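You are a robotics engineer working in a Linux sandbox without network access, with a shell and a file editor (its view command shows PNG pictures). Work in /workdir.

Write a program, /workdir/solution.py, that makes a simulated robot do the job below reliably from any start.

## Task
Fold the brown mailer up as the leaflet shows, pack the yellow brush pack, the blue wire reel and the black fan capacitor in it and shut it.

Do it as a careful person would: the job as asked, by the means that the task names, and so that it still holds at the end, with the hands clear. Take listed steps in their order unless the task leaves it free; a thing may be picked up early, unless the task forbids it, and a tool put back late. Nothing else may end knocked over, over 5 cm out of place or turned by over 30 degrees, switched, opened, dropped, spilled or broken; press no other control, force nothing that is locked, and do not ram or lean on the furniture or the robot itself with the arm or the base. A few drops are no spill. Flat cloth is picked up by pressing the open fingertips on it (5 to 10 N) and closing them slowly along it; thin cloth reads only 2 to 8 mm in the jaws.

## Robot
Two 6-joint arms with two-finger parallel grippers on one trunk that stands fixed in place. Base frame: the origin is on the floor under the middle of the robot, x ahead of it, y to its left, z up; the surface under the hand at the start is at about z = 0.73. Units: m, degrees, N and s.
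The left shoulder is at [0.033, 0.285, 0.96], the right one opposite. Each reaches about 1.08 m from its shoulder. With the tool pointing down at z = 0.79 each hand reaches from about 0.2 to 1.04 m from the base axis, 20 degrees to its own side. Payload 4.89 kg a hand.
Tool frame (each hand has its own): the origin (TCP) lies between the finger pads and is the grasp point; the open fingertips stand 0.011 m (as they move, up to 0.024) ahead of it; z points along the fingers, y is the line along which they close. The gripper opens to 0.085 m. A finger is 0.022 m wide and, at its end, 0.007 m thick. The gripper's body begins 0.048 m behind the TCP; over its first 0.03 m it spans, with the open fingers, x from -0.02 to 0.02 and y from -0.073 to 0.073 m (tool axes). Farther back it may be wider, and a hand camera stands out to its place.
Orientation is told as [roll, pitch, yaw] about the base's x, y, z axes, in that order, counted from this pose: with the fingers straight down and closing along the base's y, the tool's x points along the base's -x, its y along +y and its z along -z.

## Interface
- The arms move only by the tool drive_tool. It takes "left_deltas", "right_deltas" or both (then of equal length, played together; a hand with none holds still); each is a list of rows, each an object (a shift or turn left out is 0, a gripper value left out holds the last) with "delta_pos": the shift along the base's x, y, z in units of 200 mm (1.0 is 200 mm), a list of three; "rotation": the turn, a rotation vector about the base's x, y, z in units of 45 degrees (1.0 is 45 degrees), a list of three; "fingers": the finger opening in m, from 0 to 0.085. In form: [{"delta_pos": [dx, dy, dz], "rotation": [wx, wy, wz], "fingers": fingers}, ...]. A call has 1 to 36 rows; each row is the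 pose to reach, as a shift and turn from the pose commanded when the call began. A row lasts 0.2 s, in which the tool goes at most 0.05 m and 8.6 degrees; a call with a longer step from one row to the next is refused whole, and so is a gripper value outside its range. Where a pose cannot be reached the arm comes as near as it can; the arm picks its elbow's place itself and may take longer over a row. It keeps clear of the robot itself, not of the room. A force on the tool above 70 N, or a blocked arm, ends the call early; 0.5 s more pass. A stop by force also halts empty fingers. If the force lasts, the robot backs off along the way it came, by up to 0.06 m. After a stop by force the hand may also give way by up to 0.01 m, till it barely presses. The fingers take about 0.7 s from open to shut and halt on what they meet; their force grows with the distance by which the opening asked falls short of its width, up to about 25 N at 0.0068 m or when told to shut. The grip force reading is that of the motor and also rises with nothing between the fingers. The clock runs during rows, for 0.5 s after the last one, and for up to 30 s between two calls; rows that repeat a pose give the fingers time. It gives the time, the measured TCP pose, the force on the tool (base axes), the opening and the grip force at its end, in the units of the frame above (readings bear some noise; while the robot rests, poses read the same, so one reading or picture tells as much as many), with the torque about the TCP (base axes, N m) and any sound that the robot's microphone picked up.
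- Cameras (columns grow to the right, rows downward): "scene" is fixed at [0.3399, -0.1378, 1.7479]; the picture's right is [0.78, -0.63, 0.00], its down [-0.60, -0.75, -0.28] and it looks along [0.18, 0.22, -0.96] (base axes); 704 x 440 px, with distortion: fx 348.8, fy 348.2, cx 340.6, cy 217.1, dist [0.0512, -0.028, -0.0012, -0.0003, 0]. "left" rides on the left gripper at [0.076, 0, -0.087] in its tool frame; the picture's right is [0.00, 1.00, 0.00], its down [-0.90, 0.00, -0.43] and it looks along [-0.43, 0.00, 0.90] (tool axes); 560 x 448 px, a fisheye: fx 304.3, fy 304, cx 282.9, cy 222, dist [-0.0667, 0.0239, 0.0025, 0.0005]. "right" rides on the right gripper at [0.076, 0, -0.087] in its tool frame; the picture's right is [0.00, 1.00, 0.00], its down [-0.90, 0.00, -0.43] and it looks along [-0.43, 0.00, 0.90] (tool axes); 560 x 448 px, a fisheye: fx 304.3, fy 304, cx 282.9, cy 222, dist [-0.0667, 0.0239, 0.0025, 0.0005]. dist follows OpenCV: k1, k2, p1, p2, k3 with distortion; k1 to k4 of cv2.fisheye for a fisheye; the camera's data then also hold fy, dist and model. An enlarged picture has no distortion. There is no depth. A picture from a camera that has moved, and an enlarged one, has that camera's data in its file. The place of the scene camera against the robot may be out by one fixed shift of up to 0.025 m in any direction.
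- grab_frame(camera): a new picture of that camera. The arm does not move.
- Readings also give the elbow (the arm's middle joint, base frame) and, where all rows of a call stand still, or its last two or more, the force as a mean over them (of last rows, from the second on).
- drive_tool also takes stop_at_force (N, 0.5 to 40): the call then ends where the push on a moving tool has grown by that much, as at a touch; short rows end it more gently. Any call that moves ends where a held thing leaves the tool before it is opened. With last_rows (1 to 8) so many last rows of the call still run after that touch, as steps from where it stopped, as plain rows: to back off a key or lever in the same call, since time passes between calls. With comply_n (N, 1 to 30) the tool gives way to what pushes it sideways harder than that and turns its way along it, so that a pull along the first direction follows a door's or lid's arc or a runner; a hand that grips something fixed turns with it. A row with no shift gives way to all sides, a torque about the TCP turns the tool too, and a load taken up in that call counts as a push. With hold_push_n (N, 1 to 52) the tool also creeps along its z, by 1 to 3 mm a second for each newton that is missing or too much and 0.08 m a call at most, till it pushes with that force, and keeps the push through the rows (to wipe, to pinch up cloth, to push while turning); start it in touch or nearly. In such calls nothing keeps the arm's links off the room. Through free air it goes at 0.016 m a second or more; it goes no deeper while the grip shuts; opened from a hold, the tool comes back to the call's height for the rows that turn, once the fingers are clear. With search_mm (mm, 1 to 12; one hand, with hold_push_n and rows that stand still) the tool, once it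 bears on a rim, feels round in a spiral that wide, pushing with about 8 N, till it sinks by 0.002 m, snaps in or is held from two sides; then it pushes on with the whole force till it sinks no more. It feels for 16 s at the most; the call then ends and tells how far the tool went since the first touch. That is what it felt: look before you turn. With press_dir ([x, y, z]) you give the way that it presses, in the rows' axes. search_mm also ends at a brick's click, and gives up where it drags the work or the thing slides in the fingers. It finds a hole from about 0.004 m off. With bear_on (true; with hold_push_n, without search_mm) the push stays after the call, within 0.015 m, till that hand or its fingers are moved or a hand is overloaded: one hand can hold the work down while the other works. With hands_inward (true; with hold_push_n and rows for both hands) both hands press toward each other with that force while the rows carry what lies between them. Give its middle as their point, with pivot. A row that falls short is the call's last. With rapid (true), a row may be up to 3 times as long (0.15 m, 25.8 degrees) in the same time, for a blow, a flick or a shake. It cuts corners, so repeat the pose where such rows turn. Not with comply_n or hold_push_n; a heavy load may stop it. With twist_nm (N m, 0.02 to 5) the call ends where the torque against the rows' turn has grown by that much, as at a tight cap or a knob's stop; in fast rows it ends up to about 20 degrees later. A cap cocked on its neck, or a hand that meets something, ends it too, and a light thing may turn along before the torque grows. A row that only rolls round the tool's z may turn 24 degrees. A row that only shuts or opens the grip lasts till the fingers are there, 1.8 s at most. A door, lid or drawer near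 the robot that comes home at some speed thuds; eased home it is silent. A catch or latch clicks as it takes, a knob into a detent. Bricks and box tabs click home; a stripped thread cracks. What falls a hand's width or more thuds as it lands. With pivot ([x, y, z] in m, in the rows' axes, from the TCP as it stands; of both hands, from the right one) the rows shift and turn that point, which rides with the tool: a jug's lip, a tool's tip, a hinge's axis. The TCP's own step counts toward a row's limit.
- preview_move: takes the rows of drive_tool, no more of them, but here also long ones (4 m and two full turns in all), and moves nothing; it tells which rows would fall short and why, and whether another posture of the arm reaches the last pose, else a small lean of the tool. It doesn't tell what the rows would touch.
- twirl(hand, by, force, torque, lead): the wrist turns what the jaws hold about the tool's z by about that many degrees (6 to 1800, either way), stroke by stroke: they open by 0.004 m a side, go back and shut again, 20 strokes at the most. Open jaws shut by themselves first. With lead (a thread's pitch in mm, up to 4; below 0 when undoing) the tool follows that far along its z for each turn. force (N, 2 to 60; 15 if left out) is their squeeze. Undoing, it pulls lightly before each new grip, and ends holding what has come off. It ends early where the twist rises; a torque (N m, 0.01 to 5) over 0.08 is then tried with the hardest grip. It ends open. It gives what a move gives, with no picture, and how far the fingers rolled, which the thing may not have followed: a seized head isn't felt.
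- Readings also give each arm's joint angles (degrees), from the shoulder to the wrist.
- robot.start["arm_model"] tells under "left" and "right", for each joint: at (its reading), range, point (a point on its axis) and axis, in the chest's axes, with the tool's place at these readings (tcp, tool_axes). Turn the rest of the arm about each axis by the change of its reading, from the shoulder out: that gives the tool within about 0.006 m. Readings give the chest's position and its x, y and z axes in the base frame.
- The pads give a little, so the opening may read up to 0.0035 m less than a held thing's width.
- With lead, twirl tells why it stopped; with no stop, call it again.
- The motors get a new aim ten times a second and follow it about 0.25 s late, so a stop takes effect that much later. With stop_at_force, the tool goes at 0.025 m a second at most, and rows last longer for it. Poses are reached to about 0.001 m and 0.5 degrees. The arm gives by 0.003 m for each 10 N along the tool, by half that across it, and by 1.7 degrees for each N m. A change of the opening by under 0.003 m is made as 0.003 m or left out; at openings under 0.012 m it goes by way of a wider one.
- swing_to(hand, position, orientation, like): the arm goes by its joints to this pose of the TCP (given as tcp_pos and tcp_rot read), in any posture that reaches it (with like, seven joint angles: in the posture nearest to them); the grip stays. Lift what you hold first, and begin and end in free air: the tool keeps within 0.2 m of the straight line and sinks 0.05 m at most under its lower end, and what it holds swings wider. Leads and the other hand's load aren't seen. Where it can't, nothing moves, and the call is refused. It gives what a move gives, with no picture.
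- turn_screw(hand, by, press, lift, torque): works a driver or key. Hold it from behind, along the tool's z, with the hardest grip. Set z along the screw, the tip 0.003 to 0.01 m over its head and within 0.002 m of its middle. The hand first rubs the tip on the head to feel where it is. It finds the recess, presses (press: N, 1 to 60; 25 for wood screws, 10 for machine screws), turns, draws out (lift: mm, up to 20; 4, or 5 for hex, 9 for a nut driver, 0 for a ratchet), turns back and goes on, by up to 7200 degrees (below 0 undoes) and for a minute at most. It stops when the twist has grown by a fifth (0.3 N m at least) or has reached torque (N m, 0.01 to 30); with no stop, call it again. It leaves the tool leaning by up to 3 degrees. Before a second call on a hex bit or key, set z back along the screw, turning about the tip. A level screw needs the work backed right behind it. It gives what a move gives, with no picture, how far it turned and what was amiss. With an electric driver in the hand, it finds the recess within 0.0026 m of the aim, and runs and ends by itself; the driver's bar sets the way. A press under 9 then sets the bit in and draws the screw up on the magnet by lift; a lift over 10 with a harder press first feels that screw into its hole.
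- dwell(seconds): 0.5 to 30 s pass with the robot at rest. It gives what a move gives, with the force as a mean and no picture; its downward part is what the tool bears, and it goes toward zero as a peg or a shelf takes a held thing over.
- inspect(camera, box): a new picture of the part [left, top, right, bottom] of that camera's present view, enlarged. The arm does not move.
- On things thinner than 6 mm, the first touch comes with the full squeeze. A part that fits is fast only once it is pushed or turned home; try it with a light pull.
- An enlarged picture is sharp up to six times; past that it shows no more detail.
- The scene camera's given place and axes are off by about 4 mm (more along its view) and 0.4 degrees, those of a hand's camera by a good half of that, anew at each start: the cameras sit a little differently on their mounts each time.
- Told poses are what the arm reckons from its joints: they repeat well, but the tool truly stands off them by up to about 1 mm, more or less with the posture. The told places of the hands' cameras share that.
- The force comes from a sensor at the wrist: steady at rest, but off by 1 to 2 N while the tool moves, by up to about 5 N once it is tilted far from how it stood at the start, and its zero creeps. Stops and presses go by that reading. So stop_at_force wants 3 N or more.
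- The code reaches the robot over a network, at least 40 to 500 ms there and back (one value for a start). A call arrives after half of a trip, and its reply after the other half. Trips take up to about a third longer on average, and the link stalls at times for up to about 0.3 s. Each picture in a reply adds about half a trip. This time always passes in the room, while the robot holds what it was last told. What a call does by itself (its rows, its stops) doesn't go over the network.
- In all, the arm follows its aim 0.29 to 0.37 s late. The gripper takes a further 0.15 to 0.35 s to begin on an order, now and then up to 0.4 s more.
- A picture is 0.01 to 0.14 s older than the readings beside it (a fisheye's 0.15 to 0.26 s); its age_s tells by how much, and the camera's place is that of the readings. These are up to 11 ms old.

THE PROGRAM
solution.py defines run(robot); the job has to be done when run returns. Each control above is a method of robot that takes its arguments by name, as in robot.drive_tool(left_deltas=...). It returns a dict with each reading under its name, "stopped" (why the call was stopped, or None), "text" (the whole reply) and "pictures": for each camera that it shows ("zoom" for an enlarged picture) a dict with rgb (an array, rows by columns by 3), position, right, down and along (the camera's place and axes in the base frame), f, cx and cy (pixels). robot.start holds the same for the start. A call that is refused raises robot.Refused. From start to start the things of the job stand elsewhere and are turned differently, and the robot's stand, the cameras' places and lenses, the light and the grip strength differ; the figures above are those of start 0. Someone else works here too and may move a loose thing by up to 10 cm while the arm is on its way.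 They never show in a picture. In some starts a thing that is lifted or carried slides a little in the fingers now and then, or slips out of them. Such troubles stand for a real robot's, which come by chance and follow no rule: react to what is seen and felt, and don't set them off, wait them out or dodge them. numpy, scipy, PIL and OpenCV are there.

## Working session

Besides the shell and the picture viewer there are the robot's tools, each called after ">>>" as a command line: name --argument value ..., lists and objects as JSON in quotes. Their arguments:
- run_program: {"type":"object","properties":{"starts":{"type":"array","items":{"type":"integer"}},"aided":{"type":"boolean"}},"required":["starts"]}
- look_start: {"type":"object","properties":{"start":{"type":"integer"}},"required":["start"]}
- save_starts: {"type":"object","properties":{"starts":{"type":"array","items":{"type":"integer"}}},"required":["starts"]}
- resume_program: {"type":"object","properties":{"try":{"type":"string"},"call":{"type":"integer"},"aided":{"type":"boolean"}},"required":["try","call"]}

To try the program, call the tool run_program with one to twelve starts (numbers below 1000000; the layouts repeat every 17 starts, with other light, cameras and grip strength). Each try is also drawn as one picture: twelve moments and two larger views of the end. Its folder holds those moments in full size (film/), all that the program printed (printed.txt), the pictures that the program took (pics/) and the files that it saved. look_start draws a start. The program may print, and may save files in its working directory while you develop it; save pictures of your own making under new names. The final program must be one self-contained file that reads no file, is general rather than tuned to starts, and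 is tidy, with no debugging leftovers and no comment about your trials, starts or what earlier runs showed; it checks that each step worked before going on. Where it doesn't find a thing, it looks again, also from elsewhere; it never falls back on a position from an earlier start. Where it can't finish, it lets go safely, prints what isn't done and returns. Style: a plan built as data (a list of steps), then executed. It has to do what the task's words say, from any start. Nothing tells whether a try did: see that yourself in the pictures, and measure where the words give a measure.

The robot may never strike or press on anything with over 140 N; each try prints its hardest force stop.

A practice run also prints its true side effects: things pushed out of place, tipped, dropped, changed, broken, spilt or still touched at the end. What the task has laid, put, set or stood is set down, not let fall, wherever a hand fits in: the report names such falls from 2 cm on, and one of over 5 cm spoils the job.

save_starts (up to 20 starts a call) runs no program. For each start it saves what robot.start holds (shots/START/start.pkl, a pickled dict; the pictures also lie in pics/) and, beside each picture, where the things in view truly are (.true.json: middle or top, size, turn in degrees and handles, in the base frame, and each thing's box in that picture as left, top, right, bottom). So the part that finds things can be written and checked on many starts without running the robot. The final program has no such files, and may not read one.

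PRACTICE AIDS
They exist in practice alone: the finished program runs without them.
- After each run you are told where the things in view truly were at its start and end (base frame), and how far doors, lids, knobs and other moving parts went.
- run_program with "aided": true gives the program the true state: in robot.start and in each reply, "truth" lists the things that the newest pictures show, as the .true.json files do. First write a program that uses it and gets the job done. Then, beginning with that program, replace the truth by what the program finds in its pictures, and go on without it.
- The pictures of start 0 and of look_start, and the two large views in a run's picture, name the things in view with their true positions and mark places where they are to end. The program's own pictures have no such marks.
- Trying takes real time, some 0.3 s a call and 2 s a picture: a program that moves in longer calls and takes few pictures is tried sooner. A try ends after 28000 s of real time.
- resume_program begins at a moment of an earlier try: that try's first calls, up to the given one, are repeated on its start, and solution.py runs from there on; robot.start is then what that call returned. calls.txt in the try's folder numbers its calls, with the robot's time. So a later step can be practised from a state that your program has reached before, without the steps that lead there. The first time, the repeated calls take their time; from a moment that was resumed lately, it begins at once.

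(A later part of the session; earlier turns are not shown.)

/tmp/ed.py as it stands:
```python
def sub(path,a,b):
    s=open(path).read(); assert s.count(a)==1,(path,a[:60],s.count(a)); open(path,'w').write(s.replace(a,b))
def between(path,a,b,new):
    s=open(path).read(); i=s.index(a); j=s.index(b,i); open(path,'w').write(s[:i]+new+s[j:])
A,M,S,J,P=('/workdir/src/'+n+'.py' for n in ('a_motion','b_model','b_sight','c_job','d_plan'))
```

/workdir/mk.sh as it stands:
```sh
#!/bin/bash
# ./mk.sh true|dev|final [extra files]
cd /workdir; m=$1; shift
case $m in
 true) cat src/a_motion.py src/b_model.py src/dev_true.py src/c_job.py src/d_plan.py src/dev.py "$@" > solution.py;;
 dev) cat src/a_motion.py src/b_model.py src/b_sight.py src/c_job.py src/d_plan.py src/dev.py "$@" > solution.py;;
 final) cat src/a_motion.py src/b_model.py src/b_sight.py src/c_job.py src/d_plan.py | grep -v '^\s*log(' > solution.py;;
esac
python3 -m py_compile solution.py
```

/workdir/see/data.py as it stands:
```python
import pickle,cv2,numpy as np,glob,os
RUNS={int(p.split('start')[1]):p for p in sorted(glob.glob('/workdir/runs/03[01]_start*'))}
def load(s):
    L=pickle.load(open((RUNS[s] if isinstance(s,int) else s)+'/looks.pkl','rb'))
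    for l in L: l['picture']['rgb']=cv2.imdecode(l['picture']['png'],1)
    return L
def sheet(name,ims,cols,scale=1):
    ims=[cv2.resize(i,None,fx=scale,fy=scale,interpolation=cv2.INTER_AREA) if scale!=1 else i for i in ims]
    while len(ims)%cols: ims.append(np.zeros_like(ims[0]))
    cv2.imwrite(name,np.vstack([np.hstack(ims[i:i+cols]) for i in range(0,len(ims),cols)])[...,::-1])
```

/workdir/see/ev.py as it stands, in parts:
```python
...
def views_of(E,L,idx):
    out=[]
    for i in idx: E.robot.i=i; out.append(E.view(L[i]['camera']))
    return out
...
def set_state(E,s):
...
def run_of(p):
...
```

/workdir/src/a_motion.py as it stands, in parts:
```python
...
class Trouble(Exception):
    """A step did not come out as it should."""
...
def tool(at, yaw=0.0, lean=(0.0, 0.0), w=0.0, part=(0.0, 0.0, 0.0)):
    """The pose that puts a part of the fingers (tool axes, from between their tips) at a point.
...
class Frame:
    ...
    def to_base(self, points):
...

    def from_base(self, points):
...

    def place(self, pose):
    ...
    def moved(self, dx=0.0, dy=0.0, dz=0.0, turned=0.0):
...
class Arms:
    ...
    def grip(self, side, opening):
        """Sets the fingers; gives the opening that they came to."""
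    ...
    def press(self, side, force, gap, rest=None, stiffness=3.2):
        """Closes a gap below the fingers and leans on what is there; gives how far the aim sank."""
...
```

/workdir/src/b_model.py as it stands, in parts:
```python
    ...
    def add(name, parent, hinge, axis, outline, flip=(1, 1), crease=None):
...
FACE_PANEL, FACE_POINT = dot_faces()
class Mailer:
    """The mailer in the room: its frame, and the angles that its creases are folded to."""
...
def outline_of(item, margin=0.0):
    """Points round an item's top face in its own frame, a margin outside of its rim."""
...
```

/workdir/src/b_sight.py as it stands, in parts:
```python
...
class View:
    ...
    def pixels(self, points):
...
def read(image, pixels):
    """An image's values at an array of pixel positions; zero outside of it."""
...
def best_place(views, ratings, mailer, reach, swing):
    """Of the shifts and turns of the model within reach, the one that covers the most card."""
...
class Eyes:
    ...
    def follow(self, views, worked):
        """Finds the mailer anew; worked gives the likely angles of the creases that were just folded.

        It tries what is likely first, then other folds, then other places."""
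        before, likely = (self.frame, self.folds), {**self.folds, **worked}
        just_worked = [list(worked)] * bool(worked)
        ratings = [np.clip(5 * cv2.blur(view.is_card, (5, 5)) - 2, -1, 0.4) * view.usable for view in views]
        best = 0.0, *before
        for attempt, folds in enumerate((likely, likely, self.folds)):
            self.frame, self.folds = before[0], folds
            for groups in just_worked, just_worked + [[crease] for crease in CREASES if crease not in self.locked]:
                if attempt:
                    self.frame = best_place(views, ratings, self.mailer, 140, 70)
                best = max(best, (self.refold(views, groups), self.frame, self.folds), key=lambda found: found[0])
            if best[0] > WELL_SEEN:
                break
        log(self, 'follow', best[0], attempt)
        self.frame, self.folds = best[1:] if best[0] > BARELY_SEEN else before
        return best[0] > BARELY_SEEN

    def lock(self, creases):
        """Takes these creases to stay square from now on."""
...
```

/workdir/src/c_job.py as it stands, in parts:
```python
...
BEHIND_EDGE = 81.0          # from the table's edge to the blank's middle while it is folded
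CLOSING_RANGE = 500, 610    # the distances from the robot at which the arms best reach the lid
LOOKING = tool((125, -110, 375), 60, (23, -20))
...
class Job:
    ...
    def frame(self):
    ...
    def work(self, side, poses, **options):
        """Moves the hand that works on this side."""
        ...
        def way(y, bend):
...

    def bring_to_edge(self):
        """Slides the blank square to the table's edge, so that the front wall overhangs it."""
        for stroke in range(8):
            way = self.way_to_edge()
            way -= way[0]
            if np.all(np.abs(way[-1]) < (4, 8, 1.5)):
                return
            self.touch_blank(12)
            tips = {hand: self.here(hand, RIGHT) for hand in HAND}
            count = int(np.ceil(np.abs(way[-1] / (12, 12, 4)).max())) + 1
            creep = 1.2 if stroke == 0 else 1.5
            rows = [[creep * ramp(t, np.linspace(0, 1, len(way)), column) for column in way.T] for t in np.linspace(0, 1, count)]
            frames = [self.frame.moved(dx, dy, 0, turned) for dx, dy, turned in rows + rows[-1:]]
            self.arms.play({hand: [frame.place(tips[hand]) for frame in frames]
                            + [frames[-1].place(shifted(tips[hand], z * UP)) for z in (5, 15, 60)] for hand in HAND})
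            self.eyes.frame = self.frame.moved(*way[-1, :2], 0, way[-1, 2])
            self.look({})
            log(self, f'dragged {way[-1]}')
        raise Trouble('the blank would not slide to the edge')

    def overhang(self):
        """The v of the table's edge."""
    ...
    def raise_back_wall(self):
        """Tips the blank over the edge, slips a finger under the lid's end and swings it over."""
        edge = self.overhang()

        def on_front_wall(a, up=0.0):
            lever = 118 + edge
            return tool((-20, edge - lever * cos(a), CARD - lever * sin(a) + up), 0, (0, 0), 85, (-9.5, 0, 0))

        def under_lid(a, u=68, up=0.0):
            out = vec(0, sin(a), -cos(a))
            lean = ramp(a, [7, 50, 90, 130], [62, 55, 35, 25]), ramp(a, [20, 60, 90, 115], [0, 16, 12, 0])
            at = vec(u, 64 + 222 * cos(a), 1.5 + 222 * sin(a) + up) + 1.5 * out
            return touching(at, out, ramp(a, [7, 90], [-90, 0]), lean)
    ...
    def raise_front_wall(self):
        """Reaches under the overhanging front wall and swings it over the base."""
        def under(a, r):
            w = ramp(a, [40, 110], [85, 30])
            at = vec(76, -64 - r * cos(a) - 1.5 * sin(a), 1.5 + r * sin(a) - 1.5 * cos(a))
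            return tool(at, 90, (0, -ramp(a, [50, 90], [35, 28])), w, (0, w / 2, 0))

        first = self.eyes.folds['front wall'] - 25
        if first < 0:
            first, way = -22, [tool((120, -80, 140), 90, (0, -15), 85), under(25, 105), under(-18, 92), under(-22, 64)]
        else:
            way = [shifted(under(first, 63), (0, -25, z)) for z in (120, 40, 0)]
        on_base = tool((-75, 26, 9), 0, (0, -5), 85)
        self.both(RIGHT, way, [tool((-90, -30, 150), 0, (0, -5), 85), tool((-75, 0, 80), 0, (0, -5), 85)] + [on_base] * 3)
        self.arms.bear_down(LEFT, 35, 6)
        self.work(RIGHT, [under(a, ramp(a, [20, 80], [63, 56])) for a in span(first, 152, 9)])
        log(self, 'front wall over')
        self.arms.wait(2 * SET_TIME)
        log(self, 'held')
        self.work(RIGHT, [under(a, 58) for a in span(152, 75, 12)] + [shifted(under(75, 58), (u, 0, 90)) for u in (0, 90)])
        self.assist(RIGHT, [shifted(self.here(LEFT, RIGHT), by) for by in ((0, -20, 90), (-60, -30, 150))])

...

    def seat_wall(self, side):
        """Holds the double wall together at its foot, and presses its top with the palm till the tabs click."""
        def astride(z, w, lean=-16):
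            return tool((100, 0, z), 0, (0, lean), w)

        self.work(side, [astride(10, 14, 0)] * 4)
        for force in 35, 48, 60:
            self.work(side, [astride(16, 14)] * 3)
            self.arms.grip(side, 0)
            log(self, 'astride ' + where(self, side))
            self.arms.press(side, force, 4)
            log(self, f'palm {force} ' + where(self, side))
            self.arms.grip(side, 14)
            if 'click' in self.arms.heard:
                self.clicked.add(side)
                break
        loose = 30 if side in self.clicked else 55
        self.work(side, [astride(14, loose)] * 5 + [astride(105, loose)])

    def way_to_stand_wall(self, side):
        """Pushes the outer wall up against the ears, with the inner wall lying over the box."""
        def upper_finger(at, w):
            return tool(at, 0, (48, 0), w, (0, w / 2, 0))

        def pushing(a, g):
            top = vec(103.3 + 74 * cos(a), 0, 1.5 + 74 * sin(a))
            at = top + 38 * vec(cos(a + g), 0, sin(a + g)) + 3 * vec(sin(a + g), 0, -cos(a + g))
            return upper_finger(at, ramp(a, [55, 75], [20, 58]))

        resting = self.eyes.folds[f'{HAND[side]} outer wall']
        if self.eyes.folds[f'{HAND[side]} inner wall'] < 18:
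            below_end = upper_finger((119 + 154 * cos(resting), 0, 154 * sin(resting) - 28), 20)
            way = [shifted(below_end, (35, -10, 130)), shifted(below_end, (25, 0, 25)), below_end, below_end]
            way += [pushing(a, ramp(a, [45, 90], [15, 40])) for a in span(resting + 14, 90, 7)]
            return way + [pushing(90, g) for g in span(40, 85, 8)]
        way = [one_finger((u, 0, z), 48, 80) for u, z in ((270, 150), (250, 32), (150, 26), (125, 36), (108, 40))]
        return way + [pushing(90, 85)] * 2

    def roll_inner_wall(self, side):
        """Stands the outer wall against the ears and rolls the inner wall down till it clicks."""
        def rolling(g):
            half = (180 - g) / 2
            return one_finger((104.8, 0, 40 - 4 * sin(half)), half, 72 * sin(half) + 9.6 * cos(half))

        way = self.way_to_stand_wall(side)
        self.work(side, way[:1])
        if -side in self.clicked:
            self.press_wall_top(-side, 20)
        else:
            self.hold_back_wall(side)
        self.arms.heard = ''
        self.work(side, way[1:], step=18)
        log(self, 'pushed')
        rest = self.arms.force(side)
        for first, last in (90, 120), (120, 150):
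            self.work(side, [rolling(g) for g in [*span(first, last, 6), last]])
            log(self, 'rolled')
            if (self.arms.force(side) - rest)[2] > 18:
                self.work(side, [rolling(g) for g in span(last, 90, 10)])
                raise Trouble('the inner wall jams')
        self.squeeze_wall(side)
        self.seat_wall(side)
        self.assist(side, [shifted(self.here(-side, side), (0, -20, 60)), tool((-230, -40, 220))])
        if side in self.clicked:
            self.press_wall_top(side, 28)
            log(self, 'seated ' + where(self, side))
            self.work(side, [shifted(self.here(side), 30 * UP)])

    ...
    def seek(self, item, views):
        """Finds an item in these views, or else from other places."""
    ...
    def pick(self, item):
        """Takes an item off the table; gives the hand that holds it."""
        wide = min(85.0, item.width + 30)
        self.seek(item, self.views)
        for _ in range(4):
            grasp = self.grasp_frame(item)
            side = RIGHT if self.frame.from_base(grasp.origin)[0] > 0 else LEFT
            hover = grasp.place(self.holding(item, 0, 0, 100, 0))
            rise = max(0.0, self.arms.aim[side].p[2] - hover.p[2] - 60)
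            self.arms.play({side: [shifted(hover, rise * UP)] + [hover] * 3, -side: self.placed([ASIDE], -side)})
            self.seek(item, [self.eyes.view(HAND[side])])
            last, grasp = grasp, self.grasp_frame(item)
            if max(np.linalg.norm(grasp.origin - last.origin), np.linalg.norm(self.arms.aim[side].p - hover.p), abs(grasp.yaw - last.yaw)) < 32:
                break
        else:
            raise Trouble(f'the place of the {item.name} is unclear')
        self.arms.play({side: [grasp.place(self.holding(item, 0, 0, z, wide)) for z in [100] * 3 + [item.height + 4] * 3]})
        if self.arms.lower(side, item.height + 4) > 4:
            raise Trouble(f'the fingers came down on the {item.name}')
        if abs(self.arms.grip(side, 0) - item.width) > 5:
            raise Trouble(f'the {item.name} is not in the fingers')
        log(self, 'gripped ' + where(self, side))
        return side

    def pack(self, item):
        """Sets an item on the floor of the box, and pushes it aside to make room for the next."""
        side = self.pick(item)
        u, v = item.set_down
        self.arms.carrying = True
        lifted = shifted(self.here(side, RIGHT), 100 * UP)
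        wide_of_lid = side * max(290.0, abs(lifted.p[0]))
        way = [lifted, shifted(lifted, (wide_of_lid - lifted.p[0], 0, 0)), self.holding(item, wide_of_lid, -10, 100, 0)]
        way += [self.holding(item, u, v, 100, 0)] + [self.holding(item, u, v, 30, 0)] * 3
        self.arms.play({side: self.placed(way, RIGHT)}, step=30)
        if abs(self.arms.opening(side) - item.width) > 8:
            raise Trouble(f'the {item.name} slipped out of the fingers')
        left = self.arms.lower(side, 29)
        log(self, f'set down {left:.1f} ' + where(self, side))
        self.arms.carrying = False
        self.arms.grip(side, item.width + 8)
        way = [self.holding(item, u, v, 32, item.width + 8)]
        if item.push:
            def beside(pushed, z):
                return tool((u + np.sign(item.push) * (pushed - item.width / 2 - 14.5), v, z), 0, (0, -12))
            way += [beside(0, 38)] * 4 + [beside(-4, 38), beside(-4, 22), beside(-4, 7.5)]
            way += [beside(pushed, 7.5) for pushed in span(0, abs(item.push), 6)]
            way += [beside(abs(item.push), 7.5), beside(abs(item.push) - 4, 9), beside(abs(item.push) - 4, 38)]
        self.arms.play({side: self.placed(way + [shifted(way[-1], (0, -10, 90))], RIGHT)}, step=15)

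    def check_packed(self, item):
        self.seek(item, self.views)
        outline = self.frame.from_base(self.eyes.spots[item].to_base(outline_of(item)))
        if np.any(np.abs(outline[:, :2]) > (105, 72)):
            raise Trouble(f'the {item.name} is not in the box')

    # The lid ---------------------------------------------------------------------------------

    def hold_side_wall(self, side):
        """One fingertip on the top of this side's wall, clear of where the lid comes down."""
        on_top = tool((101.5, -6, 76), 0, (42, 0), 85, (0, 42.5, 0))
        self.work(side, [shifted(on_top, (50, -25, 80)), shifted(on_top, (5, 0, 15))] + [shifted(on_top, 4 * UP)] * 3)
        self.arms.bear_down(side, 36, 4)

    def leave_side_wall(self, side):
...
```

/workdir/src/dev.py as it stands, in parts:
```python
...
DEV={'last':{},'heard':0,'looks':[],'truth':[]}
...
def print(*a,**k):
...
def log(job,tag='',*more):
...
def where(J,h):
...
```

```bash
cd /workdir/see && cat > e13.py <<'E'
from ev import *
import ev
L,E,I=run_of('035_start106'); i=35; rng=np.random.default_rng(0)
set_state(E,L[33]['state']); E.locked=set(); E.lock({f'right {p}' for p in ('front ear','back ear','outer wall','inner wall')}); V=views_of(E,L,[i-1,i])
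R=[np.clip(5*cv2.blur(v.is_card,(5,5))-2,-1,.4)*v.usable for v in V]; F={**E.folds,'left outer wall':90,'left inner wall':90}
def cov(f): P=Mailer(f,F).place(FACE_PANEL[::3],FACE_POINT[::3]); return sum(read(r,v.pixels(P)).sum() for r,v in zip(R,V))
for k in range(12):
    f=best_place(V,R,Mailer(E.frame.moved(*rng.uniform(-70,70,2),0,rng.uniform(-25,25)),F),140,70); print(f.origin-E.frame.origin,round(f.yaw-E.frame.yaw),round(cov(f)))
E
python3 e13.py
```

```text
[62.4 27.5  0. ] -100 207
[-1.1  0.6  0. ] -1 229
[ 4.6 -1.5  0. ] 1 225
[4. 1. 0.] -2 232
[-0.1  1.3  0. ] 0 232
[4.7 0.7 0. ] -2 231
[61.9 25.6  0. ] -101 208
[0.3 4.  0. ] -1 229
[5.9 3.6 0. ] -1 228
[ 0.7 -0.8  0. ] -1 229
[6.5 4.4 0. ] -3 226
[4.2 0.1 0. ] -1 228
```

```bash
cd /workdir && python3 - <<'E'
exec(open('/tmp/ed.py').read())
sub(S,"self.mailer, 140, 70)","self.mailer, 140, 40)")
between(J,"    def seat_wall(self, side):","    def way_to_stand_wall",'''    def latch_wall(self, side):
        """Eases the grip, and if the tabs do not click in by themselves, presses the wall's top with the palm."""
        def astride(z, w, lean=-16):
            return tool((100, 0, z), 0, (0, lean), w)

        self.work(side, [astride(10, 14, 0)] * 4 + [astride(16, 14)] * 4)
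        for force in 20, 35, 50:
            if 'click' not in self.arms.heard:
                self.arms.grip(side, 0)
                self.arms.press(side, force, 4)
                log(self, f'palm {force} ' + where(self, side))
                self.work(side, [astride(16, 14)] * 5)
        if 'click' in self.arms.heard:
            self.clicked.add(side)
        log(self, 'latched')
        loose = 30 if side in self.clicked else 55
        self.work(side, [astride(16, loose)] * 5 + [astride(105, loose)])

''')
sub(J,"self.seat_wall(side)","self.latch_wall(side)")
sub(J,'''    def bring_to_edge(self):
        """Slides the blank square to the table's edge, so that the front wall overhangs it."""''','''    def bring_to_edge(self, slack=(4, 8, 1.5)):
        """Slides the blank square to the table's edge, so that the front wall overhangs it."""''')
sub(J,"np.abs(way[-1]) < (4, 8, 1.5)","np.abs(way[-1]) < slack")
sub(J,"""swings it over.\"\"\"
        edge = self.overhang()
""","""swings it over.\"\"\"
        self.bring_to_edge(NEAR_ENOUGH)
        edge = self.overhang()
""")
sub(J,"""        first = self.eyes.folds['front wall'] - 25
        if first < 0:
""","""        first = self.eyes.folds['front wall'] - 25
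        if first < 0:
            self.bring_to_edge(NEAR_ENOUGH)
""")
sub(J,"CLOSING_RANGE =","NEAR_ENOUGH = 12, 60, 5     # how far it may stray from there, in x, y and yaw\nCLOSING_RANGE =")
# packing
sub(J,"""        wide = min(85.0, item.width + 30)
        self.seek(item, self.views)
""","""        wide = min(85.0, item.width + 30)
""")
sub(J,"""        side = self.pick(item)
        u, v""","""        if self.is_packed(item):
            return
        side = self.pick(item)
        u, v""")
sub(J,"        if item.push:\n","        if item.push and left < 12:\n")
between(J,"    def check_packed(self, item):","    # The lid",'''    def is_packed(self, item):
        self.seek(item, self.views)
        outline = self.frame.from_base(self.eyes.spots[item].to_base(outline_of(item)))
        return np.all(np.abs(outline[:, :2]) < (105, 72))

    def check_packed(self, item):
        if not self.is_packed(item):
            raise Trouble(f'the {item.name} is not in the box')

''')
E
cat > ex/v1.py <<'E'
DEV['attempts']=3
_co=carry_out
def carry_out(job,step): return _co(job,step,3)
E
./mk.sh dev ex/v1.py; cat rep/full.py | head -30
```

```text
from h import *
import pickle
r=Mock(c=(0.56,0.05),yaw=-70,mu=0.8,xe=0.449,items={'yellow brush pack':((.60,-.26),(.04,.07,.016),-130),'blue wire reel':((.72,-.26),(.052,.052,.017),0),'black fan capacitor':((.66,.37),(.038,.055,.017),106)})
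_r=r.report
r.report=lambda:'; '.join(x for x in ('; '+_r().replace(' | ','; | ')).split('; ') if re.search(r'palm|body|wrist|sidebox|camera|bracket|link|coupler|follower|gap|table',x))
try: run(r)
finally: pickle.dump((r.poses,r.marks),open('/tmp/poses.pkl','wb'))
```

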